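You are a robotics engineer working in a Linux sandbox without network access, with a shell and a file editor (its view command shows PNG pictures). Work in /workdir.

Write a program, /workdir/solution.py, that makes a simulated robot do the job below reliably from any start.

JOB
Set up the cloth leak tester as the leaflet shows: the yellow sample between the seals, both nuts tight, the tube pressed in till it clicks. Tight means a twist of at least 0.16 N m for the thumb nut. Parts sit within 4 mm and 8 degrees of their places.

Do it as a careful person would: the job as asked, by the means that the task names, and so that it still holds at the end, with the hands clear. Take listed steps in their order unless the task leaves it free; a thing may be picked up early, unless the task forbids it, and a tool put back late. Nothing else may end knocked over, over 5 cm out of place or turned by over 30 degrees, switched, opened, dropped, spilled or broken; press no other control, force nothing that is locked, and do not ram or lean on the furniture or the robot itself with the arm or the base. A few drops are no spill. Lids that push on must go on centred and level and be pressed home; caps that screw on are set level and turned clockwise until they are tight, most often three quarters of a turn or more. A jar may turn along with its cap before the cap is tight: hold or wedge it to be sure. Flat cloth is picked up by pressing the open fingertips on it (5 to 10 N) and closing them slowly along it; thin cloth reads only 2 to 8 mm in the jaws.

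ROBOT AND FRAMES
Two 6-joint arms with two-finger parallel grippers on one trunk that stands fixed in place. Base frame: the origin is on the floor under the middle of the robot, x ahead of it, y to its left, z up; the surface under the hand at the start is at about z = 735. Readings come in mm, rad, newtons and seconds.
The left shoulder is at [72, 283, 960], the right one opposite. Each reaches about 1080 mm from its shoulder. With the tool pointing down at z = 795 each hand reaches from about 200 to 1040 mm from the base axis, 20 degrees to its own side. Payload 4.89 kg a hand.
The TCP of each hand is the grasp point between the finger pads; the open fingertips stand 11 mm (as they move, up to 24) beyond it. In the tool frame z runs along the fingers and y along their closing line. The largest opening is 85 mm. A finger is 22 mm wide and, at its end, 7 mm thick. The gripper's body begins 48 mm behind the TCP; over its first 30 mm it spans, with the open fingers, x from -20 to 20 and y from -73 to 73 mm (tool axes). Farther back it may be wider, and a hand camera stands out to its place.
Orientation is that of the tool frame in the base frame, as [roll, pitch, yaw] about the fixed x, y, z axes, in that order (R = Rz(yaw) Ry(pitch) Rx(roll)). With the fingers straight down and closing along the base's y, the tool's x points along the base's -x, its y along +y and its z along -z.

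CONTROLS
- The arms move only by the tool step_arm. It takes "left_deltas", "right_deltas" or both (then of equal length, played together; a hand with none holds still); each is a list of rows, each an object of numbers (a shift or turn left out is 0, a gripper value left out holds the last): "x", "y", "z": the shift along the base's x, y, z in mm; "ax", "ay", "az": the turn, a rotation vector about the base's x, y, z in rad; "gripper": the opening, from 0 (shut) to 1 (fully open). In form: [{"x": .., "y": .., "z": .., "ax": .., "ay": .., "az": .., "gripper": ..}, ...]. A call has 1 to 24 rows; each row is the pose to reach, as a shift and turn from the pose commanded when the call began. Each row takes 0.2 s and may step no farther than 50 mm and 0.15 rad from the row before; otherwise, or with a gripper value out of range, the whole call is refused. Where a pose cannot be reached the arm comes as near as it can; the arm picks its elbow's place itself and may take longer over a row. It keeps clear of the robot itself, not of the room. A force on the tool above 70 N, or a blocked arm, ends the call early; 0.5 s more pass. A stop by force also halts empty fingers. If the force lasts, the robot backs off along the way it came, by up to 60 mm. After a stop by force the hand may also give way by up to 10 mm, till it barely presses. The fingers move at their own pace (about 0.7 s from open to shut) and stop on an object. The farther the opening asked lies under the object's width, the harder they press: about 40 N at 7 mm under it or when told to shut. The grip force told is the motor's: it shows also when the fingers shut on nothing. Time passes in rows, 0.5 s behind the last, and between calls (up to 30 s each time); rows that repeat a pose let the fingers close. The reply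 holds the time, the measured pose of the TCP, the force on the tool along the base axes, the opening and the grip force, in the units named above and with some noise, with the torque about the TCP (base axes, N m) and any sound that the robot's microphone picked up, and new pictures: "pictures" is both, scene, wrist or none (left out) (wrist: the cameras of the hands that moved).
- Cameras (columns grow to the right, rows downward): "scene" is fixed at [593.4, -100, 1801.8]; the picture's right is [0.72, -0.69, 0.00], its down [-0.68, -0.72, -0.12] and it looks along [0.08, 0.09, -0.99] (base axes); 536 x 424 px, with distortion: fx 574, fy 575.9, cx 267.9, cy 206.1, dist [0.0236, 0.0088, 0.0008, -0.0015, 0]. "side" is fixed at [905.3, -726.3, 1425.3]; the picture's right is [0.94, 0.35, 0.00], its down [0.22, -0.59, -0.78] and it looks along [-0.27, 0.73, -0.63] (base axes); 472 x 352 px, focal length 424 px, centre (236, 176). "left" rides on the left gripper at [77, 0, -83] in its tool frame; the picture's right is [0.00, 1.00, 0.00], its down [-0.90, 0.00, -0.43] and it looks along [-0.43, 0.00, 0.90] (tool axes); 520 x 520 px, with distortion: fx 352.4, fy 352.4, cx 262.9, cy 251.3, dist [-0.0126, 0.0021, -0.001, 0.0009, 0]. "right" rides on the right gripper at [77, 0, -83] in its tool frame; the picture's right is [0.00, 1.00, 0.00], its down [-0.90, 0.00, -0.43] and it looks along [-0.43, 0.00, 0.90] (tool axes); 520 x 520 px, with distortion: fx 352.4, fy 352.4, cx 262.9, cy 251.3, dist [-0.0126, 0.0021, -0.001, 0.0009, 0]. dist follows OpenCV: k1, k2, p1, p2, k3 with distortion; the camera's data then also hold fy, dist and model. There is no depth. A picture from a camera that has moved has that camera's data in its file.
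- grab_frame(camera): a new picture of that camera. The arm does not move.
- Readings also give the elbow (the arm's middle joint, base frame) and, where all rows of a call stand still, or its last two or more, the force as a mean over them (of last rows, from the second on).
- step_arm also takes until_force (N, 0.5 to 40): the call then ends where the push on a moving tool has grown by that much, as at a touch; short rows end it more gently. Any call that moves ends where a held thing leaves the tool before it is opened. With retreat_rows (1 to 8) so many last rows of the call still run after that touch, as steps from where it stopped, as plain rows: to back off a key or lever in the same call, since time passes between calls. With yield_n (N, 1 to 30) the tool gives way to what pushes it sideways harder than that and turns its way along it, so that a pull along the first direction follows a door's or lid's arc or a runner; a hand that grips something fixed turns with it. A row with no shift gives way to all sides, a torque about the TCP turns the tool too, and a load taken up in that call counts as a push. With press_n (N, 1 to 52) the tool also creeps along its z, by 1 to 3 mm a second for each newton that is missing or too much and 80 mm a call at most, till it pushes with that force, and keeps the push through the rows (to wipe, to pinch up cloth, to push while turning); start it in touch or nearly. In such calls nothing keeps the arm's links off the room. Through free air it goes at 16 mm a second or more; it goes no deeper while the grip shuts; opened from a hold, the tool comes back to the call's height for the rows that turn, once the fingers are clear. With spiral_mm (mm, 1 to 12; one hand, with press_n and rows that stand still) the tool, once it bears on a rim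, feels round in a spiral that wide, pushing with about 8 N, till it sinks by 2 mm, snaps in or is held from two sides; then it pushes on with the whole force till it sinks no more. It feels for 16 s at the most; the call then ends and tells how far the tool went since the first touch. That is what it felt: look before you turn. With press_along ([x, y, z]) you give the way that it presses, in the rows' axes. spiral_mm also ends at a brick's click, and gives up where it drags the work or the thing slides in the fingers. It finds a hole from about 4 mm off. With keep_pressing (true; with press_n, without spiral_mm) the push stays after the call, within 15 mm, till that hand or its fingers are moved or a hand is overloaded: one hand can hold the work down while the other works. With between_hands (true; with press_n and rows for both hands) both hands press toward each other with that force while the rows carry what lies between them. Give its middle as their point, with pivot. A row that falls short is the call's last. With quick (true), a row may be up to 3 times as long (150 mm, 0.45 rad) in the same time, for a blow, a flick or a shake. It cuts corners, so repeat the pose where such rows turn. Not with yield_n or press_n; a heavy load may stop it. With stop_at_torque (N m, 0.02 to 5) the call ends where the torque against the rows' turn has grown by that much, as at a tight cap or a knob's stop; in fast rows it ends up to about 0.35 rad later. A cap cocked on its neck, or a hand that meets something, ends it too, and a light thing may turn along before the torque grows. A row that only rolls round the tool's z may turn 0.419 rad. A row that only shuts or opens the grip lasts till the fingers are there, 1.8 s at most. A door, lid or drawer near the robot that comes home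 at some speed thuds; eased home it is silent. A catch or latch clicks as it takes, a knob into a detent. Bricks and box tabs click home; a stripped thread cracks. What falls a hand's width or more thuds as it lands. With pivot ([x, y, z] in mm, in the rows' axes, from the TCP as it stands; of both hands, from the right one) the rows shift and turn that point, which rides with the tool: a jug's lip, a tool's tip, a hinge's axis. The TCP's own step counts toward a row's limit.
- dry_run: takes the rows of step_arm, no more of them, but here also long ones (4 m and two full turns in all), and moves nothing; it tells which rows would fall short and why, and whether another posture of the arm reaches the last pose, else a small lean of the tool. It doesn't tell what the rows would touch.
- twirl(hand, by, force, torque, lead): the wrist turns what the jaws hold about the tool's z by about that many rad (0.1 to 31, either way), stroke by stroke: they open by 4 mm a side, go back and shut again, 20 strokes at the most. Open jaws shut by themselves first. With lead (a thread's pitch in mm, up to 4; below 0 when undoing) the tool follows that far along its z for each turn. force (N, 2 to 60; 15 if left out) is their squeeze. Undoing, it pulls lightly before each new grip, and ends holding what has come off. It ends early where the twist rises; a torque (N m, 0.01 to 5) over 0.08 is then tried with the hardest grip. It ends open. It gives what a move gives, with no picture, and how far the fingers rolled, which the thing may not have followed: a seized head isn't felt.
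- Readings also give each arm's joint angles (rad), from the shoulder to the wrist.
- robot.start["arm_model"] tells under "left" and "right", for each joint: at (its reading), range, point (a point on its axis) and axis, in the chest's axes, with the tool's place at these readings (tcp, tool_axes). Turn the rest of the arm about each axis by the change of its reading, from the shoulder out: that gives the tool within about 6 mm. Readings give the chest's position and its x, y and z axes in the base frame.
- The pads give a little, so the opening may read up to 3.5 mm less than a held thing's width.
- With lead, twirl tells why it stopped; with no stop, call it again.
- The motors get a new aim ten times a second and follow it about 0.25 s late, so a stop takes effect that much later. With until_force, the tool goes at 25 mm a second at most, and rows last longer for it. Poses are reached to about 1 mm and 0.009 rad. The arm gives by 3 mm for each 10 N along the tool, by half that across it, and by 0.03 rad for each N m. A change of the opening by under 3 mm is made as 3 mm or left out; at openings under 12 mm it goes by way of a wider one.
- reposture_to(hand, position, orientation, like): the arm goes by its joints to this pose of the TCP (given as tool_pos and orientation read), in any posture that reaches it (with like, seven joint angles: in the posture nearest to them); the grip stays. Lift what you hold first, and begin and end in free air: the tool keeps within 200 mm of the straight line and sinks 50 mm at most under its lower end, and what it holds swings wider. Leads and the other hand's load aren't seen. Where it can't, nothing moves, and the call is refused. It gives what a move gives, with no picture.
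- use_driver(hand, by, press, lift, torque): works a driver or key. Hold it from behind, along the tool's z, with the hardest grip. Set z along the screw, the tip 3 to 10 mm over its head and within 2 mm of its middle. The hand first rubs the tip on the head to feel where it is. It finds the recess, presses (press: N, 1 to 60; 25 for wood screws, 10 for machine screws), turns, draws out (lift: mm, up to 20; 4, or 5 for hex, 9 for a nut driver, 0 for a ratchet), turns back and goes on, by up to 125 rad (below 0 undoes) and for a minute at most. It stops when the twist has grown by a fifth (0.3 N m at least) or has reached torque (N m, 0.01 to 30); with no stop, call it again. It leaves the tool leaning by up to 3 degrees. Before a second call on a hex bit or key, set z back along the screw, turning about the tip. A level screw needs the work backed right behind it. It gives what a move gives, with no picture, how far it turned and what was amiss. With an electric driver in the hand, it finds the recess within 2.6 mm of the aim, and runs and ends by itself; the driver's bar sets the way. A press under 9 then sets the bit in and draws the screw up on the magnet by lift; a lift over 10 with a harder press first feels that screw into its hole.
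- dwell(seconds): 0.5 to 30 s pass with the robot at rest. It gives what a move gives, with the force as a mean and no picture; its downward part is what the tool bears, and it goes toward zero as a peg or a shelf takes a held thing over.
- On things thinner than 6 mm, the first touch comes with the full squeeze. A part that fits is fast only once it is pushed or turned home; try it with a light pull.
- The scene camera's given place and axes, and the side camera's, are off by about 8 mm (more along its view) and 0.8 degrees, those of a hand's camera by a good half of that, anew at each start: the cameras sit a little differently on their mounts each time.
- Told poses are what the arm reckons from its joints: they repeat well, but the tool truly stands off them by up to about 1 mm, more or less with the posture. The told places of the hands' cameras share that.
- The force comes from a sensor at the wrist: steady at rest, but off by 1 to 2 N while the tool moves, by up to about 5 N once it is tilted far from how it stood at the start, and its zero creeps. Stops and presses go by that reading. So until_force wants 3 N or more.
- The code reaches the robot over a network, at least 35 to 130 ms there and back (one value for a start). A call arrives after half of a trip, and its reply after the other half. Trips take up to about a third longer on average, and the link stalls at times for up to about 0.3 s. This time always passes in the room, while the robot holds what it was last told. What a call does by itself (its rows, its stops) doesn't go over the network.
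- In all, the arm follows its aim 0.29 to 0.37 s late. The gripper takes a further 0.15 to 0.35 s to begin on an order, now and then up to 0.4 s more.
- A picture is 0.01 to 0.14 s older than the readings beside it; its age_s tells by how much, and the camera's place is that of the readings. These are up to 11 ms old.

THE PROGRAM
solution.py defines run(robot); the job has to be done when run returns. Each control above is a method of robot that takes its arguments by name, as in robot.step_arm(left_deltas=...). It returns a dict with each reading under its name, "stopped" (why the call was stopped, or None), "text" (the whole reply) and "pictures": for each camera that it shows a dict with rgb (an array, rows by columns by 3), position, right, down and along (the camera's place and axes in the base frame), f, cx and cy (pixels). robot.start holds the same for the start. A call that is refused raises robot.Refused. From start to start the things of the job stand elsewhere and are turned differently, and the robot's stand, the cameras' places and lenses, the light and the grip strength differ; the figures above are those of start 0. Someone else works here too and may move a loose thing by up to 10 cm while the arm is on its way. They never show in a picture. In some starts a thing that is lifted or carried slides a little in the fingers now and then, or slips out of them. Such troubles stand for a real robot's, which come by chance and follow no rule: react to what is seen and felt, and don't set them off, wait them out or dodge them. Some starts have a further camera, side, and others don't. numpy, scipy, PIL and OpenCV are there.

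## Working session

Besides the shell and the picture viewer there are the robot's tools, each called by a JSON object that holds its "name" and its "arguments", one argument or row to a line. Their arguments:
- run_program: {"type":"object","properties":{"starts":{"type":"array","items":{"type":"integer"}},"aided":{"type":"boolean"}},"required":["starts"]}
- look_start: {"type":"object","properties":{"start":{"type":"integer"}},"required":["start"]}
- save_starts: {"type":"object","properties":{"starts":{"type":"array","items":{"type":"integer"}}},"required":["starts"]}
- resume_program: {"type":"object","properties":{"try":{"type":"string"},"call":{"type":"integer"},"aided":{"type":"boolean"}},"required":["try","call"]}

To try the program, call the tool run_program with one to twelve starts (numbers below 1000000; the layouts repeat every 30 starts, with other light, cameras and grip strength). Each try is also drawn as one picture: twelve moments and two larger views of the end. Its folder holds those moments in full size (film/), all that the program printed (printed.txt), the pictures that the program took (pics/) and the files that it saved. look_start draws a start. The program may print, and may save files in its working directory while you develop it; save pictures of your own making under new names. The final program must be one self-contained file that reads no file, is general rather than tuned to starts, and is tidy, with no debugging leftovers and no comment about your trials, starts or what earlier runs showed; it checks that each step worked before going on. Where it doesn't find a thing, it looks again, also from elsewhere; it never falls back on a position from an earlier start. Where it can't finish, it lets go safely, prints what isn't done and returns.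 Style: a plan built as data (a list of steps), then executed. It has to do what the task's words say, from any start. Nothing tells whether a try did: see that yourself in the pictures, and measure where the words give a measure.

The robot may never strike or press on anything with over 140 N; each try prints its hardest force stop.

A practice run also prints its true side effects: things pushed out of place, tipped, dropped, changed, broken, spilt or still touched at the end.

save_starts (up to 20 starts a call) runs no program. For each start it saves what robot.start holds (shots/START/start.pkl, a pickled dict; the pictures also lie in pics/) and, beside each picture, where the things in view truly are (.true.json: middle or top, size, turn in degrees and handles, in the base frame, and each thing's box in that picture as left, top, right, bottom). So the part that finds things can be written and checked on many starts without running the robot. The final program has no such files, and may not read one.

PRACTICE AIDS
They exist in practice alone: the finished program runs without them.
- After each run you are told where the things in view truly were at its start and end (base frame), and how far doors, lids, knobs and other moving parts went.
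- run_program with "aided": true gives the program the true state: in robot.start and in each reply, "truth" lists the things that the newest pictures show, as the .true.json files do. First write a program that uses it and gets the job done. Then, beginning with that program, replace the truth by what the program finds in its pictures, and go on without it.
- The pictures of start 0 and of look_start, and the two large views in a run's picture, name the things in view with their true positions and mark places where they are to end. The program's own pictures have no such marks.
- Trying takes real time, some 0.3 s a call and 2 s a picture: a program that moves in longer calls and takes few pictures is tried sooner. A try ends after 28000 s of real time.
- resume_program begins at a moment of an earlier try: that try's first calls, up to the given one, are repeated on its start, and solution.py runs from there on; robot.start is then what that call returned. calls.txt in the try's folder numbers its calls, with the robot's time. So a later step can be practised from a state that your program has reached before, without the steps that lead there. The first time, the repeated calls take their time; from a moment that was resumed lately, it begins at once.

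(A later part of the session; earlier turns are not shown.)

```bash
cd /workdir && ls && wc -l src/* && cat src/10_geometry.py src/20_shapes.py src/30_body.py
```

```text
__pycache__
build.py
core.py
devutil.py
he4.npy
lib0.py
m1.py
m2.py
m3.py
m4.py
meas.py
mont.py
overview.py
pics
runs
shots
solution.py
src
start0
t1.py
t2.py
t3.py
t4.py
table.py
v
   79 src/10_geometry.py
  201 src/20_shapes.py
   90 src/30_body.py
  290 src/40_vision.py
   85 src/50_world.py
  158 src/60_arm.py
    2 src/70_job.py
  905 total
"""Sets up the cloth leak tester as its leaflet shows.

The parts are known by their shapes. They are found by fitting those shapes to the edges in the
hand camera's pictures, and every part is carried through the same cycle: look, grip, look at it in
the fingers, feel it into its seat, let go, look again. Lengths are in mm, angles in rad.
"""
from dataclasses import dataclass
from functools import cached_property, lru_cache

import cv2
import numpy as np
from scipy.optimize import least_squares
from scipy.spatial.transform import Rotation

PI = np.pi
FAR = 1e4
X, Y, Z = np.eye(3)


class Trouble(Exception):
    """Something did not go as meant; the step may be tried again."""


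# ---------------------------------------------------------------------------------------- geometry

def turn(vector):
    return Rotation.from_rotvec(vector).as_matrix()


def turn_of(rotation):
    return Rotation.from_matrix(rotation).as_rotvec()


def frame(position=(0, 0, 0), rotation=np.eye(3)):
    """A pose, or a stack of poses, as a 4 x 4 matrix."""
    position, rotation = np.asarray(position, float), np.asarray(rotation, float)
    pose = np.zeros(np.broadcast_shapes(position.shape[:-1], rotation.shape[:-2]) + (4, 4))
    pose[..., :3, :3], pose[..., :3, 3], pose[..., 3, 3] = rotation, position, 1
    return pose


def spun(axis, angles):
    return frame(rotation=turn(np.multiply.outer(angles, axis)))


def shifted(pose, shift):
    return frame(shift) @ pose


def inverse(pose):
    return np.linalg.inv(pose)


def carry(pose, points):
    """The points, given in the pose's own frame, in the frame that the pose is given in."""
    return np.asarray(points) @ np.swapaxes(pose[..., :3, :3], -1, -2) + pose[..., None, :3, 3]


def norm(vectors):
    return np.linalg.norm(vectors, axis=-1)


def unit(vectors):
    return vectors / (norm(vectors)[..., None] + 1e-12)


def angle_between(a, b):
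    return np.arccos(np.clip((a * b).sum(-1), -1, 1))


def swing(a, b):
    """The smallest rotation that takes direction a to direction b."""
    return turn(unit(np.cross(a, b)) * angle_between(a, b))


def grid(*ranges):
    return np.stack(np.meshgrid(*ranges, indexing="ij"), -1).reshape(-1, len(ranges)).astype(float)


# ------------------------------------------------------------------------------------------ shapes

def block(half_x, half_y, bottom, top, x=0, y=0):
    """A solid is a box cut down to a ring: x, y, z of its middle, half sizes, outer and inner radius."""
    return x, y, (bottom + top) / 2, half_x, half_y, (top - bottom) / 2, FAR, -FAR


def barrel(radius, bottom, top, bore=-FAR, x=0, y=0, half_y=FAR):
    return x, y, (bottom + top) / 2, radius, min(radius, half_y), (top - bottom) / 2, radius, bore


def arc(radius, z, x=0, start=0, sweep=2 * PI):
    """An edge is a row of points, each with the direction of the edge there."""
    count = int(np.clip(radius * sweep / 2.5, 14, 48))
    a = start + (np.arange(count) + 0.5) * sweep / count
    return np.c_[x + radius * np.cos(a), radius * np.sin(a), z + 0 * a, -np.sin(a), np.cos(a), 0 * a]


def line(a, b):
    a, b = np.array(a, float), np.array(b, float)
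    count = int(np.clip(norm(b - a) / 2.5, 2, 24))
    along = (np.arange(count)[:, None] + 1) / (count + 1)
    return np.c_[a + along * (b - a), np.tile(unit(b - a), (count, 1))]


def rectangle(half_x, half_y, z):
    corners = [(half_x, half_y, z), (-half_x, half_y, z), (-half_x, -half_y, z), (half_x, -half_y, z)]
    return np.vstack([line(corners[i - 1], corners[i]) for i in range(4)])


@dataclass(eq=False)
class Shape:
    """A rigid thing in its own frame: z up, the origin in the middle of its foot."""
    solids: list
    edges: list = ()        # sharp edges
    flanks: list = ()       # round walls with an outline: x, bottom, top, radius below, radius above
    paint: tuple = ()       # its telling colour, and points on it that have that colour
    round: bool = True
    reversible: bool = False
    fallen: tuple = ()      # tilts at which it comes to rest when it is not upright
    grip: tuple = ()        # width in the jaws, and the heights between which it has that width
    tips: tuple = ()        # heights down to which the fingertips may reach, best first
    squeeze: float = 7      # how far under its width the jaws are driven

    def __post_init__(self):
        self.solids = np.array(self.solids, float)
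        low = (self.solids[:, :3] - self.solids[:, 3:6]).min(0)
        high = (self.solids[:, :3] + self.solids[:, 3:6]).max(0)
        self.middle, self.half, self.height = (low + high) / 2, (high - low) / 2, high[2]

    def distance(self, points):
        """How far the points are outside the shape; never more than the true distance."""
        offset = points[..., None, :] - self.solids[:, :3]
        out = np.abs(offset) - self.solids[:, 3:6]
        radius = np.hypot(offset[..., 0], offset[..., 1])
        ring = np.maximum(radius - self.solids[:, 6], self.solids[:, 7] - radius)
        side = np.hypot(np.maximum(out[..., 0], 0), np.maximum(out[..., 1], 0))
        side = np.maximum(side + np.minimum(out[..., :2].max(-1), 0), ring)
        outside = np.hypot(np.maximum(side, 0), np.maximum(out[..., 2], 0))
        return (outside + np.minimum(np.maximum(side, out[..., 2]), 0)).min(-1)

    def hides(self, points, eye, skin=0.4):
        """Which of the points cannot be seen from the eye, because the shape is in the way."""
        start = points[:, None] - self.solids[:, :3]
        way = (eye - points)[:, None] + 1e-9
        half = self.solids[:, 3:6] - skin
        ends = np.stack([(-half - start) / way, (half - start) / way])
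        enter, leave = np.maximum(ends.min(0).max(-1), 0), np.minimum(ends.max(0).min(-1), 1)
        length = (way[..., :2] ** 2).sum(-1)
        nearest = -(start[..., :2] * way[..., :2]).sum(-1) / length
        miss = (start[..., :2] ** 2).sum(-1) - nearest ** 2 * length
        outer, inner = (np.sqrt(np.maximum(np.maximum(radius, 0) ** 2 - miss, 0) / length)
                        for radius in (self.solids[:, 6] - skin, self.solids[:, 7] + skin))
        enter, leave = np.maximum(enter, nearest - outer), np.minimum(leave, nearest + outer)
        return ((leave > enter) & ((enter < nearest - inner) | (leave > nearest + inner))).any(1)

    def outline(self, eye):
        """The edges and outlines that show from the eye."""
        rows = list(self.edges)
        for x, bottom, top, below, above in self.flanks:
            radius = below + (above - below) * (eye[2] - bottom) / (top - bottom)
            away = np.hypot(eye[0] - x, eye[1])
            if abs(radius) < 0.8 * away:
                for a in np.arctan2(eye[1], eye[0] - x) + np.arccos(radius / away) * np.array([1, -1]):
                    out = np.array([np.cos(a), np.sin(a), 0])
                    rows.append(line(x * X + below * out + bottom * Z, x * X + above * out + top * Z))
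        rows = np.vstack(rows)
        return rows[~self.hides(rows[:, :3], eye)]

    @cached_property
    def hull(self):
        """Points that span the outside of the shape."""
        points = []
        for x, y, z, half_x, half_y, half_z, radius, _ in self.solids:
            for level in np.linspace(z - half_z, z + half_z, 2 + int(half_z / 15)):
                rim = rectangle(half_x, half_y, level)[::4] if radius == FAR else arc(radius, level)[::3]
                points.append(rim[:, :3] + (x, y, 0))
        return np.vstack(points)


def spots(*edges):
    return np.vstack(edges)[::2, :3]


RODS = (-58, 58)

BASE = Shape(
    [block(85, 55, 0, 15), barrel(31, 15, 21.5, bore=26)] + [barrel(4, 15, 123, x=x) for x in RODS],
    [rectangle(84.6, 54.8, 15), arc(31, 21.5), arc(26, 21.5)], [(x, 25, 120, 3.9, 3.9) for x in RODS],
    ("blue", spots(rectangle(74, 44, 15))), round=False)
CUP = Shape(
    [barrel(25, 0, 45, bore=23.2), barrel(25, 0, 2)],
    [arc(25.2, 45), arc(23.2, 45), arc(24.8, 0)], [(0, 0, 45, 24.9, 25.1)],
    ("white", spots(arc(24.2, 45), arc(25, 30), arc(25, 15))), fallen=(0.3, PI / 2, PI),
    grip=(50, 8, 45), tips=(24, 32), squeeze=4)
SLEEVE = Shape(
    [barrel(9.5, 0, 55, bore=4.3)],
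    [arc(r, z) for r in (9.4, 4.3) for z in (0, 55)], [(0, 0, 55, 9.4, 9.4)],
    ("black", spots(*(arc(9.5, z) for z in (10, 22, 34, 46)), arc(2.5, 55))), reversible=True,
    fallen=(PI / 2,), grip=(19, 0, 55), tips=(40, 33, 44))
WELL_PLATE = Shape(
    [block(72, 28, 0, 8), barrel(27.7, 8, 29.5, bore=23.5, half_y=19.5)]
    + [barrel(9.5, 8, 29.5, bore=4.4, x=x) for x in RODS],
    [rectangle(72, 28, 0), rectangle(72, 28, 7.8), arc(13.9, 7.8)]
    + [arc(r, 29.5, x) for r in (9.5, 4.4) for x in RODS]
    + [arc(r, 29.5, start=a - 0.75, sweep=1.5) for r in (27.7, 23.5) for a in (0, PI)],
    [(x, 8, 29.5, 9.5, 9.5) for x in RODS],
    ("metal", spots(rectangle(42, 22, 8))), round=False, grip=(56, 0, 8), tips=(-3, 0.8, 4))
SEAL = Shape(
    [barrel(22, 0, 6, bore=14)], [arc(r, z) for r in (22, 14) for z in (0, 6)], (),
    ("red", spots(arc(18, 6), arc(18, 0))), reversible=True, grip=(44, 0, 6), tips=(1.5, 3), squeeze=4)
HOOP = Shape(
    [barrel(22, 0, 9)], [arc(r, z) for r in (22.1, 17.8) for z in (0, 9)], (),
    ("yellow", spots(*(arc(r, z) for r in (6, 13) for z in (0, 9)))), reversible=True,
    grip=(44, 0, 9), tips=(1.5, 4), squeeze=5)
CLAMP_PLATE = Shape(
    [block(72, 28, 0, 8), barrel(18, 8, 24, bore=13.2)],
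    [rectangle(72, 28, 0), rectangle(72, 28, 7.8), arc(18, 23.8), arc(13.2, 23.8), arc(18, 8)]
    + [arc(4.5, 7.8, x) for x in RODS], [(0, 8, 24, 18, 18)],
    ("black", spots(rectangle(42, 22, 8))), round=False, grip=(56, 0, 8), tips=(-3, 0.8, 4))
NUT = Shape(
    [barrel(14.4, 4, 15, bore=4), barrel(8, 0, 4, bore=4)],
    [arc(14.2, 15), arc(4, 15), arc(14.2, 4), arc(8, 0), arc(4, 0)], [(0, 4, 15, 14.3, 14.3)],
    ("brass", spots(arc(7, 15), arc(11, 15), arc(11, 4))), fallen=(PI, PI / 2),
    grip=(28.5, 4, 15), tips=(4,))
TUBE = Shape(
    [barrel(12.5, 0, 150, bore=9.7)],
    [arc(r, z) for r in (12.4, 9.7) for z in (0, 150)], [(0, z, z + 75, 12.4, 12.4) for z in (0, 75)],
    ("glass", spots(*(arc(12.5, z) for z in (30, 60, 90, 120)))), reversible=True,
    fallen=(PI / 2,), grip=(25, 0, 150), tips=(125, 135))
FUNNEL = Shape(
    [barrel(8, 0, 20), barrel(12.4, 20, 24), barrel(27.8, 49, 60, bore=25.8)]
    + [barrel(12 + 0.63 * rise, 24 + rise, 29 + rise) for rise in range(0, 25, 5)],
    [arc(27.8, 60), arc(25.8, 60), arc(7.9, 0)],
    [(0, 0, 20, 8, 8), (0, 24, 49, 12, 27.8), (0, 49, 60, 27.8, 27.8)],
    ("orange", spots(arc(20, 49), arc(27.8, 54), arc(20, 36))), fallen=(1.19, PI),
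    grip=(55.6, 49, 60), tips=(44, 48), squeeze=5)

# What stands still, in the frame of the work board's top: x along it, y toward the leaflet.
BOARD_HALF = np.array([420, 165])
BOARD_THICK = 10.5
RAIL_HEIGHT = 8
BASE_ON_BOARD = frame((0, 20, 0))
FURNITURE = Shape([block(*BOARD_HALF, -BOARD_THICK, 0), block(600, 305, -60, -BOARD_THICK, y=100),
                   block(2000, 50, -700, 1500, y=455)])
HOLDERS = Shape(
    [barrel(3.5, 0, 25, x=x, y=-110) for x in (-300, -240)] + [barrel(14, 0, 25, x=260, y=110)]
    + [block(3, 24, 0, RAIL_HEIGHT, x + side, 105) for x in (-330, -245, -160) for side in (-10, 10)]
    + [block(3, 30, 0, RAIL_HEIGHT, x + side) for x in (-230, 230) for side in (-38, 38)])
LEAFLET = Shape([block(225, 170, -60, 6, y=165)])
LEAFLET_ON_BOARD = frame((0, 178, -BOARD_THICK), turn(0.96 * X))
TRUNK = Shape([block(155, 560, 600, 800, x=25), barrel(60, 800, 1600)])


@dataclass(eq=False)
class Thing:
    name: str
    shape: Shape
    pose: np.ndarray
    match: float = 0        # how well it agreed with the pictures

    @property
    def middle(self):
        return carry(self.pose, [self.shape.middle])[0]

    def at(self, pose):
        return Thing(self.name, self.shape, pose)

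    def distance(self, points, beyond=FAR):
        """Distances of the points from the thing; those that are farther than `beyond` are rough."""
        local = carry(inverse(self.pose), points)
        rough = (np.abs(local - self.shape.middle) - self.shape.half).max(-1)
        near = rough < beyond
        rough[near] = self.shape.distance(local[near])
        return rough

    def hides(self, points, eye):
        local = carry(inverse(self.pose), np.vstack([points, eye]))
        return self.shape.hides(local[:-1], local[-1])


# -------------------------------------------------------------------------------- the robot's body

FULL_OPENING = 85
DOWN = frame(rotation=np.diag([-1, 1, -1]))
CAMERA = frame((77, 0, -83), np.array([[0, 1, 0], [-0.9024, 0, -0.431], [-0.431, 0, 0.9024]]).T)
PADS = Shape(
    [block(11, 3.3, -26, 11, y=side * 45.9) for side in (-1, 1)],
    [line(np.multiply(a, (1, side, 1)), np.multiply(b, (1, side, 1))) for side in (-1, 1) for a, b in (
        ((11, 42.6, 11), (11, 49.2, 11)), ((11, 42.6, 11), (-11, 42.6, 11)), ((11, 42.6, 11), (11, 42.6, -26)),
        ((11, 49.2, 11), (11, 49.2, -26)), ((-11, 42.6, 11), (-11, 42.6, -26)), ((11, 42.6, -26), (-11, 42.6, -26)))],
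    (), ("any", np.array([(12, 46, 0), (12, -46, 0)])))


def fingertip(opening):
    """How far the fingertips stand beyond the TCP: the fingers swing forward as they shut."""
    return 11 + 0.95 * (np.sqrt(57.15 ** 2 - (opening / 2 - 4.9) ** 2) - 43)


@lru_cache(maxsize=None)
def finger_shape(opening):
    """The fingers as the hand camera sees them, drawn a little large."""
    inner, tip = opening / 2, fingertip(opening)
    layers = [(12, -0.5, 9, 37, -1.5), (10, 4, 17, 30, 6), (14, 4, 32, 60, 24), (21, -4, 45, 100, 42)]
    return Shape([block(half, (outside - inside) / 2, tip - back, tip - front, y=side * (inner + (inside + outside) / 2))
                  for half, inside, outside, back, front in layers for side in (-1, 1)])


@lru_cache(maxsize=None)
def hand_balls(opening):
    """Balls (x, y, z, radius) in the tool frame that stand for the fingers, the gripper and its camera."""
    inner, tip = opening / 2, fingertip(opening)
    finger = [(x, inner + y, tip - back, 0) for x in (-11, -4, 4, 11) for y in (0, 7) for back in (0, 8)]
    finger += [(x, inner, tip - back, 0) for x in (-11, 0, 11) for back in (16, 26, 36)]
    finger += [(x, inner + y, tip - back, r) for x in (-5, 5)
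               for y, back, r in ((7, 17, 6), (10, 27, 8), (17, 38, 10), (22, 52, 11))]
    finger += [(x, y, z, r) for x in (-10, 10) for y, z, r in
               ((inner + 3, tip - 52, 9), (inner / 2 + 9, -52, 9), (24, -62, 12), (42, -66, 12))]
    finger += [(0, 46 + inner / 4, -66, 17)]
    body = [(x, 0, -60, 12) for x in (-10, 0, 10)] + [(0, y, -102, 38) for y in (-12, 12)]
    body += [(0, 0, z, 43) for z in (-130, -165, -200)] + [(0, 0, -245, 60), (50, 0, -105, 16), (82, 0, -94, 30)]
    return np.array(finger + [(x, -y, z, r) for x, y, z, r in finger] + body, float)


class Linkage:
    """The kinematics of an arm, elbow up. The left arm is the mirror image of the right one."""

    def __init__(self, model, chest):
        points, axes = np.array(model["point"]) + chest, np.array(model["axis"])
        self.mirror = np.diag([1, np.sign(axes[0][2]), 1, 1])
        self.origin = points[0] * np.diag(self.mirror)[:3]
        self.upper = norm(np.cross(points[3] - points[0], axes[1]))
        self.fore = norm(np.cross(points[4] - points[3], axes[1]))
        self.aside = abs((points[5] - points[0]) @ axes[1])
        self.wrist = norm(np.cross(points[6] - points[5], axes[6]))
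        self.tool = abs((np.array(model["tcp"]) + chest - points[5]) @ axes[6])
        self.low, self.high = np.delete(np.array(model["range"]), 2, 0).T
        self.low = np.maximum(self.low + 0.08, (-2, -FAR, 0.25, -FAR, 0.45, -FAR))
        self.high = np.minimum(self.high - 0.08, (2, FAR, FAR, FAR, PI - 0.45, FAR))

    def joints(self, poses):
        """The joint angles for a stack of tool poses, and whether each is within easy reach."""
        poses = self.mirror @ poses @ self.mirror
        x, y, z = (poses[:, :3, 3] - self.tool * poses[:, :3, 2] - self.origin).T
        out = np.sqrt(np.maximum(x * x + y * y - self.aside ** 2, 1))
        pan = np.arctan2(y, x) - np.arctan2(self.aside, out)
        hand = (spun(Z, -pan) @ poses @ DOWN)[:, :3, :3]
        pitch, lean = np.arctan2(hand[:, 0, 2], hand[:, 2, 2]), np.arcsin(np.clip(-hand[:, 1, 2], -1, 1))
        roll = np.arctan2(hand[:, 1, 0], hand[:, 1, 1])
        out, z = out - self.wrist * np.cos(pitch), z + self.wrist * np.sin(pitch)
        stretch = (out * out + z * z - self.upper ** 2 - self.fore ** 2) / (2 * self.upper * self.fore)
        elbow = np.arccos(np.clip(stretch, -1, 1))
        lift = np.arctan2(out, z) - np.arctan2(self.fore * np.sin(elbow), self.upper + self.fore * np.cos(elbow))
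        joints = np.c_[pan, lift, elbow, lift + elbow - pitch, PI / 2 - lean, -roll]
        return joints, ((joints > self.low) & (joints < self.high)).all(1)

    def forward(self, joints):
        """The tool poses for a stack of joint angles, and balls that stand for the arm's links."""
        pan, lift, elbow, bend, lean, roll = joints.T
        plane = frame(self.origin) @ spun(Z, pan)
        upper = plane @ spun(Y, lift) @ frame(self.upper * Z)
        fore = upper @ spun(Y, elbow) @ frame(self.fore * Z)
        wrist = fore @ spun(Y, -bend) @ frame(self.aside * Y)
        tool = wrist @ frame(self.wrist * X) @ spun(X, PI / 2 - lean) @ spun(Z, -roll) @ DOWN @ frame(self.tool * Z)
        links = [(upper, [(0, -137, -back, 62) for back in (0, 100, 200, 300)] + [(0, 0, 0, 68)]),
                 (fore, [(0, 0, -back, 45) for back in (70, 140, 210, 280)] + [(0, -12, 0, 52)]),
                 (wrist, [(0, -65, 0, 45), (-12, 0, 0, 52), (45, 0, 0, 45)])]
        centres = np.concatenate([carry(self.mirror @ link, np.array(balls)[:, :3]) for link, balls in links], 1)
        return self.mirror @ tool @ self.mirror, centres, np.array([b[3] for _, balls in links for b in balls])
```

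```bash
cd /workdir && cat src/40_vision.py src/50_world.py
```

```text
# ------------------------------------------------------------------------------------------ vision

SURE = 0.5      # agreement with the pictures from which on a thing counts as found

# Colours against the grey of the board: ranges of log(red / green), log(green / blue), log(brightness).
COLOURS = {
    "red": ((0.55, 3), (-0.3, 0.55), (-1.2, 1.5)),
    "orange": ((0.35, 3), (0.6, 5), (-1.2, 1.5)),
    "yellow": ((-0.1, 0.35), (0.6, 5), (-0.4, 1.5)),
    "brass": ((-0.15, 0.4), (0.3, 5), (-1.2, 1.5)),
    "blue": ((-2, -0.2), (-0.8, -0.05), (-1.3, 0.7)),
    "glass": ((-0.5, -0.06), (-0.3, 0.05), (-0.1, 1.2)),
    "white": ((-0.12, 0.12), (-0.12, 0.18), (0.15, 2)),
    "metal": ((-0.12, 0.12), (-0.15, 0.12), (-0.3, 2)),
    "black": ((-0.35, 0.25), (-0.35, 0.3), (-5, -0.3)),
    "any": ((-9, 9), (-9, 9), (-9, 9)),
    "grey": ((-0.08, 0.08), (-0.08, 0.08), (-0.4, 0.4)),
}


def sample(image, pixels):
    """The image at a 2-D array of pixel places; zero outside of it."""
    return cv2.remap(image, np.asarray(pixels, np.float32), None, cv2.INTER_LINEAR)


def doubled(directions):
    """Directions at twice their angle, so that opposite ones come out the same."""
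    x, y = directions.T
    return np.c_[x * x - y * y, 2 * x * y]


class View:
    """One picture, freed of its distortion. `mount` is the camera's offset from its told place."""

    def __init__(self, picture, board=None, mount=np.eye(4), fingers=None):
        axes = np.array([picture["right"], picture["down"], picture["along"]], float).T
        self.told = frame(picture["position"], turn(turn_of(axes)))
        self.picture, self.board, self.mount, self.fingers = picture, board, mount, fingers
        self.lens = np.array([[picture["f"], 0, picture["cx"]],
                              [0, picture.get("fy", picture["f"]), picture["cy"]], [0, 0, 1]], float)
        rgb = np.asarray(picture["rgb"], np.float32)
        self.size = np.array(rgb.shape[1::-1])
        bent = cv2.initUndistortRectifyMap(self.lens, np.array(picture.get("dist", [0] * 5), float), None,
                                           self.lens, tuple(map(int, self.size)), cv2.CV_32FC1)
        self.image = cv2.GaussianBlur(cv2.remap(rgb, *bent, cv2.INTER_CUBIC, borderMode=cv2.BORDER_REPLICATE),
                                      (0, 0), 0.7)
        self.painted = {}

    @property
    def pose(self):
        return self.told @ self.mount

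    @property
    def eye(self):
        return self.pose[:3, 3]

    @property
    def matrix(self):
        return self.lens @ inverse(self.pose)[:3]

    def project(self, points):
        matrix = self.matrix
        rays = points @ matrix[:, :3].T + matrix[:, 3]
        return rays[..., :2] / np.maximum(rays[..., 2:], 1e-3)

    def shows(self, points, others=()):
        pixels = self.project(points)
        seen = ((pixels > 4) & (pixels < self.size - 5)).all(-1)
        for thing in [*others, self.fingers]:
            if thing is not None and seen.any():
                seen[seen] = ~thing.hides(points[seen], self.eye)
        return seen

    def outline(self, thing):
        """Points on the thing's outline, their pixels, and the directions across the outline there."""
        rows = thing.shape.outline(carry(inverse(thing.pose), [self.eye])[0])
        points = carry(thing.pose, rows[:, :3])
        pixels = self.project(points)
        along = unit(self.project(points + 0.1 * rows[:, 3:] @ thing.pose[:3, :3].T) - pixels)
        return points, pixels, np.c_[-along[:, 1], along[:, 0]]

    def edges(self, thing, others, reach):
        """Pairs the thing's outline with the nearest clear edges within `reach` pixels.

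        Gives the points, the directions across, how far off the edges lie, and how clear they are.
        """
        points, pixels, across = self.outline(thing)
        seen = self.shows(points, others)
        points, pixels, across = points[seen], pixels[seen], across[seen]
        if not len(points):
            return points, across, np.zeros(0), np.zeros(0)
        steps = np.arange(-reach - 1, reach + 1.1, 0.5)
        track = pixels[:, None] + steps[:, None] * across[:, None]
        along = (across[:, ::-1] * (1, -1))[:, None]
        profile = sum(sample(self.image, track + side * along) for side in (-1.2, 0, 1.2)) / 3
        slope = norm(profile[:, 2:] - profile[:, :-2])
        before, here, after, steps = slope[:, :-2], slope[:, 1:-1], slope[:, 2:], steps[2:-2]
        clear = np.where((here > before) & (here >= after), here ** 2 / (here ** 2 + 7 ** 2), 0)
        best = np.arange(len(points)), (clear * np.exp(-1.2 * (steps / reach) ** 2)).argmax(1)
        bow = np.minimum(before[best] - 2 * here[best] + after[best], -1e-6)
        off = steps[best[1]] + np.clip(0.25 * (before[best] - after[best]) / bow, -0.5, 0.5)
        return points, across, off, clear[best]

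    @cached_property
    def free(self):
        """1 where the picture is not covered by the fingers."""
        coarse = self.size // 4
        pixels = grid(np.arange(coarse[1]), np.arange(coarse[0]))[:, ::-1] * 4 + 1.5
        rays = np.c_[pixels, np.ones(len(pixels))] @ inverse(self.lens).T
        free = self.shows(carry(self.pose, 400 * rays)).reshape(coarse[::-1]).astype(np.float32)
        return cv2.resize(cv2.erode(free, np.ones((3, 3))), tuple(map(int, self.size)))

    @cached_property
    def grain(self):
        """For each pixel the direction of the edge there (as a doubled angle), and whether it is free."""
        dx, dy = (cv2.Sobel(self.image, -1, *order, scale=1 / 8) for order in ((1, 0), (0, 1)))
        xx, xy, yy = (dx * dx).sum(2), (dx * dy).sum(2), (dy * dy).sum(2)
        grain = cv2.GaussianBlur(np.dstack([xx - yy, 2 * xy]) / (xx + yy + 6 ** 2)[..., None], (0, 0), 0.8)
        return np.dstack([grain * self.free[..., None], self.free])

    @cached_property
    def tones(self):
        """The picture's colours against the board's grey, or against its own middle tone."""
        logs = np.log(np.maximum(self.image, 0) + 6)
        tones = np.dstack([logs[..., 0] - logs[..., 1], logs[..., 1] - logs[..., 2], logs.mean(2)])
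        found = tones[::8, ::8].reshape(-1, 3)
        found = found[found[:, :2].sum(1) < np.percentile(found[:, :2].sum(1), 50)]
        if self.board is not None:
            points = carry(self.board, grid(np.arange(-405, 410, 10), np.arange(-150, 155, 10), [0]))
            points = points[self.shows(points)]
            if len(points) > 60:
                found = sample(tones, self.project(points)[None])[0]
        return tones - np.median(found, 0)

    def colour(self, name):
        """For each pixel how well it has that colour, from 0 to 1."""
        if name not in self.painted:
            low, high = np.array(COLOURS[name], np.float32).T
            inside = np.minimum(self.tones - low, high - self.tones) / np.float32([0.08, 0.08, 0.2])
            self.painted[name] = np.clip(inside.min(2) + 0.5, 0, 1) * self.free
        return self.painted[name]

    def paint(self, thing):
        """The points on the thing that face the camera and should have its telling colour."""
        points = carry(thing.pose, thing.shape.paint[1])
        return points[~thing.hides(points, self.eye)]


def nudged(thing, step):
    """The thing's pose after a shift and a turn about its middle."""
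    return frame(thing.middle + step[:3], turn(step[3:])) @ shifted(thing.pose, -thing.middle)


def fit(thing, views, doubt, others=(), axes=np.eye(3), reaches=(5, 4, 3, 2.5, 2, 2)):
    """The thing at the pose that best suits the pictures.

    `doubt` is how far its present pose may be off: three shifts and three turns, along `axes`.
    """
    basis = np.kron(np.eye(2), axes)
    trust = basis @ np.diag(1 / np.square(doubt)) @ basis.T
    thing, gone = thing.at(thing.pose), np.zeros(6)
    for reach in reaches:
        normal, rest = trust.copy(), -trust @ gone
        for view in views:
            points, across, off, clear = view.edges(thing, others, reach)
            pull = np.stack([((view.project(points + 0.1 * axis) - view.project(points)) * across).sum(1) / 0.1
                             for axis in (X, Y, Z)], 1)
            rows = np.c_[pull, np.cross(points - thing.middle, pull)]
            weight = clear / (1 + (off / (0.3 * reach)) ** 2) ** 2
            normal += rows.T @ (rows * weight[:, None])
            rest += rows.T @ (off * weight)
        step = np.linalg.solve(normal, rest)
        thing.pose, gone = nudged(thing, step), gone + step
    thing.match = agreement(thing, views, others)
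    return thing


def agreement(thing, views, others=()):
    """How well the thing at its pose agrees with the pictures, by outline and colour, from 0 to 1."""
    hits, tints = [np.zeros(8)], [np.full(2, 0.5)]
    for view in views:
        points, across, off, clear = view.edges(thing, others, 2)
        if len(points):
            grain = sample(view.grain, (view.project(points) + off[:, None] * across)[None])[0]
            aligned = np.where(grain[:, 2] < 0.5, 1, (unit(grain[:, :2]) * doubled(across)).sum(1))
            hits.append(np.minimum(1.5 * clear, 1) * np.exp(-(off / 1.5) ** 2) * np.clip(2 * aligned - 0.7, 0, 1))
        points = view.paint(thing)
        pixels = view.project(points[view.shows(points, others)])
        if len(pixels):
            free = sample(view.free, pixels[None])[0] > 0.9
            tints.append(sample(view.colour(thing.shape.paint[0]), pixels[None])[0][free])
    return np.concatenate(hits).mean() * min(1, 0.4 + 1.2 * np.concatenate(tints).mean())


def scan(thing, views, shifts):
    """How much the pictures speak for the thing at each of the shifts from its pose."""
    def spread(view, points, moves):
        matrix = view.matrix.astype(np.float32)
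        rays = np.float32(points) @ matrix[:, :3].T + matrix[:, 3] + (np.float32(moves) @ matrix[:, :3].T)[:, None]
        return rays[..., :2] / np.maximum(rays[..., 2:], 1)

    if len(shifts) > 20000:
        return np.concatenate([scan(thing, views, half) for half in np.array_split(shifts, 2)])
    views = [view for view in views if (np.abs(view.project(thing.middle) - view.size / 2) < view.size * 0.7).all()]
    edge, tint, count, area = np.zeros((4, len(shifts)))
    for view in views:
        points = view.paint(thing)
        if len(points):
            pixels = spread(view, points[::1 + len(points) // 16], shifts)
            tint += sample(view.colour(thing.shape.paint[0]), pixels).mean(1)
            area += sample(view.free, pixels).mean(1)
    tint /= area + 0.05
    likely = tint > 0.15
    for view in views if likely.any() else ():
        points, _, across = view.outline(thing)
        few = slice(None, None, 1 + len(points) // 90)
        grain = sample(view.grain, spread(view, points[few], shifts[likely]))
        edge[likely] += (grain[..., :2] * doubled(across[few])).sum(2).mean(1)
        count[likely] += grain[..., 2].mean(1)
    return edge / (count + 0.25) * np.minimum(1, 0.3 + 1.2 * tint)


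def seek(thing, views, shifts, doubt, others=(), axes=np.eye(3), turns=((0, 0, 0),)):
    """The thing fitted to the pictures, starting from the best of these shifts and turns along `axes`."""
    shifts = shifts @ axes.T
    starts = [thing.at(nudged(thing, np.r_[0, 0, 0, axes @ step])) for step in turns]
    scores = np.array([scan(start, views, shifts) for start in starts])
    which, shift = np.unravel_index(scores.argmax(), scores.shape)
    return fit(thing.at(shifted(starts[which].pose, shifts[shift])), views, doubt, others, axes)


def calibrate(base, views, mount):
    """Finds how the hand camera sits, and with it the base's pose, from views of the base and of the pads.

    Each view is first matched by itself. Gives the base, and the middling misfit in pixels.
    """
    hand = View({**views[0].picture, "rgb": np.mean([view.picture["rgb"] for view in views], 0)}, mount=mount)
    hand.told = CAMERA
    span = np.arange(-13, 13.1, 0.5)
    pads = seek(Thing("pads", PADS, np.eye(4)), [hand], grid(span, span, np.arange(-12, 13, 3)),
                (2, 2, 4, 0.01, 0.01, 0.01), axes=CAMERA[:3, :3])
    span = np.arange(-20, 20.1, 1)
    alone = [seek(base, [view], grid(span, span, (-8, 0, 8)), (5, 5, 8, 0.02, 0.02, 0.03)) for view in views]
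    sightings = []
    for view, thing in [(hand, pads)] + list(zip(views, alone)):
        points, across, off, clear = view.edges(thing, (), 2)
        if thing.match > SURE:
            sightings.append((view, carry(inverse(thing.pose), points), view.project(points) + off[:, None] * across,
                              across * clear[:, None]))
    if len(sightings) < 5:
        raise Trouble("the base does not show well enough to calibrate the camera")
    heading = np.arctan2(base.pose[1, 0], base.pose[0, 0])

    def misfit(values):
        mount[:] = frame(values[:3], turn(values[3:6] / 400))
        pose = frame(base.pose[:3, 3] + values[6:9], turn((heading + values[9] / 400) * Z))
        errors = [((view.project(points if view is hand else carry(pose, points)) - pixels) * across).sum(1)
                  for view, points, pixels, across in sightings]
        return np.r_[np.concatenate(errors), values[:6] / 5], pose

    errors, pose = misfit(least_squares(lambda values: misfit(values)[0], np.zeros(10), loss="soft_l1", f_scale=0.5).x)
    return base.at(pose), np.median(np.abs(errors))


def find_board(views, height):
    """The rough pose of the work board, from the colours on it in pictures that may be partly covered."""
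    pitch = 6
    xs, ys = np.arange(-300, 1700, pitch), np.arange(-1400, 1000, pitch)
    floor = grid(xs, ys, [height + 12]).reshape(len(xs), len(ys), 3)
    marks = {"grey": [(0, 0, *BOARD_HALF)], "blue": [(0, 20, 85, 55)], "yellow": [(-330, 105, 20, 20)],
             "red": [(-245, 105, 22, 22), (-160, 105, 22, 22)]}
    maps = {name: np.max([sample(view.colour(name), view.project(floor)) for view in views], 0) for name in marks}
    span = np.arange(-80, 81) * pitch
    best = (0, None)
    for yaw in np.radians(np.arange(-180, 180, 2.5)):
        local = grid(span, span) @ turn(yaw * Z)[:2, :2]
        score = 0
        for name, boxes in marks.items():
            inside, around = (np.any([(np.abs(local - box[:2]) < np.add(box[2:], margin)).all(1) for box in boxes], 0)
                              for margin in (0, 30))
            around &= ~inside
            kernel = (inside / inside.sum() - 0.7 * around / around.sum()).reshape(len(span), -1)
            weight = 1 if name in ("grey", "blue") else 0.5
            score = score + weight * cv2.matchTemplate(maps[name], kernel.astype(np.float32), cv2.TM_CCORR)
        i, j = np.unravel_index(score.argmax(), score.shape)
        if score[i, j] > best[0]:
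            best = score[i, j], frame((xs[i + 80], ys[j + 80], height), turn(yaw * Z))
    return best


# ------------------------------------------------------------------------- what is where, as known

RESTING = (4, 4, 0.6, 0.006, 0.006, 0.1)
LEANING = (5, 5, 5, 0.25, 0.25, 0.25)


class World:
    """The furniture and the last seen poses of the loose things."""

    def __init__(self):
        self.board = np.eye(4)
        self.things = {}
        self.headroom = 165     # height over the board up to which unseen things may stand

    @property
    def base(self):
        return self.things["base"]

    @property
    def fixtures(self):
        return [Thing("furniture", FURNITURE, self.board), Thing("holders", HOLDERS, self.board),
                Thing("leaflet", LEAFLET, self.board @ LEAFLET_ON_BOARD), Thing("trunk", TRUNK, np.eye(4))]

    def others(self, name=None):
        return [thing for thing in self.things.values() if thing.name != name]

    def spot(self, x, y, z=0):
        return carry(self.board, [(x, y, z)])[0]

    def ground(self, points):
        """The height of the board or the table under the points."""
        on_board = (np.abs(carry(inverse(self.board), points)[:, :2]) < BOARD_HALF).all(1)
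        return self.board[2, 3] - BOARD_THICK * ~on_board

    def is_vacant(self, thing):
        """Whether the thing would stand clear of all else that is known."""
        points = np.vstack([carry(thing.pose, thing.shape.hull), thing.middle])
        return all(other.distance(points, 5).min() > -3.5 and norm(other.middle - thing.middle) > 4
                   for other in self.others(thing.name) + self.fixtures[2:])

    def refine(self, thing, views, reaches=(5, 4, 3, 2.5, 2, 2)):
        """The thing fitted as it rests; or leaning on something, where that suits the pictures better."""
        others = self.others(thing.name)
        resting = fit(thing, views, RESTING, others, reaches=reaches)
        leaning = fit(thing, views, LEANING, others, reaches=(8, 6, 5) + tuple(reaches))
        return leaning if leaning.match > resting.match + 0.07 else resting

    def search(self, name, shape, views, around=None, radius=0, any_way=False, tile=60):
        """Looks for a thing all over the table, or near a point. Gives the best guess, if there is one."""
        pitch = min(norm(view.eye - self.spot(0, 0) if around is None else view.eye - around) / view.lens[0, 0]
                    for view in views) * 1.5
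        pitch = np.clip(pitch, 0.8, 2.2)
        tiles = carry(self.board, grid(np.arange(-540, 541, tile), np.arange(-190, 291, tile), [0]))
        if around is not None:
            steps = np.arange(-(radius // tile + 1), radius // tile + 1.5) * tile
            tiles = around + grid(steps, steps, [0])
        offsets = grid(*[np.arange(-tile / 2, tile / 2, pitch)] * 2, [0])
        guesses = []
        for rest in self.rests(shape, any_way):
            for middle in tiles:
                places = middle + offsets
                if around is not None:
                    places = places[norm(places[:, :2] - around[:2]) < radius]
                if len(places):
                    places[:, 2] = self.ground(places)
                    thing = Thing(name, shape, shifted(rest, places.mean(0)))
                    score = scan(thing, views, places - places.mean(0))
                    guesses.append((score.max(), thing.at(shifted(rest, places[score.argmax()]))))
        guesses = [thing for score, thing in sorted(guesses, key=lambda guess: -guess[0])[:40] if score > 0.12]
        fitted = [self.refine(thing, views) for thing in [thing for thing in guesses if self.is_vacant(thing)][:5]]
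        return max(filter(self.is_vacant, fitted), key=lambda thing: thing.match, default=None)

    def rests(self, shape, any_way):
        """The ways in which a shape may rest, with its middle over the origin."""
        for tilt in (0,) + (shape.fallen if any_way else ()):
            level = tilt in (0, PI)
            turns = 1 if level and (shape.round or not any_way) else 18 if level or shape.reversible else 30
            sweep = PI if level or shape.reversible else 2 * PI
            for yaw in np.arange(turns) * sweep / turns:
                pose = frame(rotation=self.board[:3, :3]) @ spun(Z, yaw) @ spun(Y, tilt) @ frame(-shape.middle)
                foot = carry(pose, shape.hull)[:, 2].min() if tilt else -shape.middle[2]
                for lift in (0, RAIL_HEIGHT) if shape.half[2] < shape.half[0] / 3 else (0,):
                    yield shifted(pose, (lift - foot) * Z)
```

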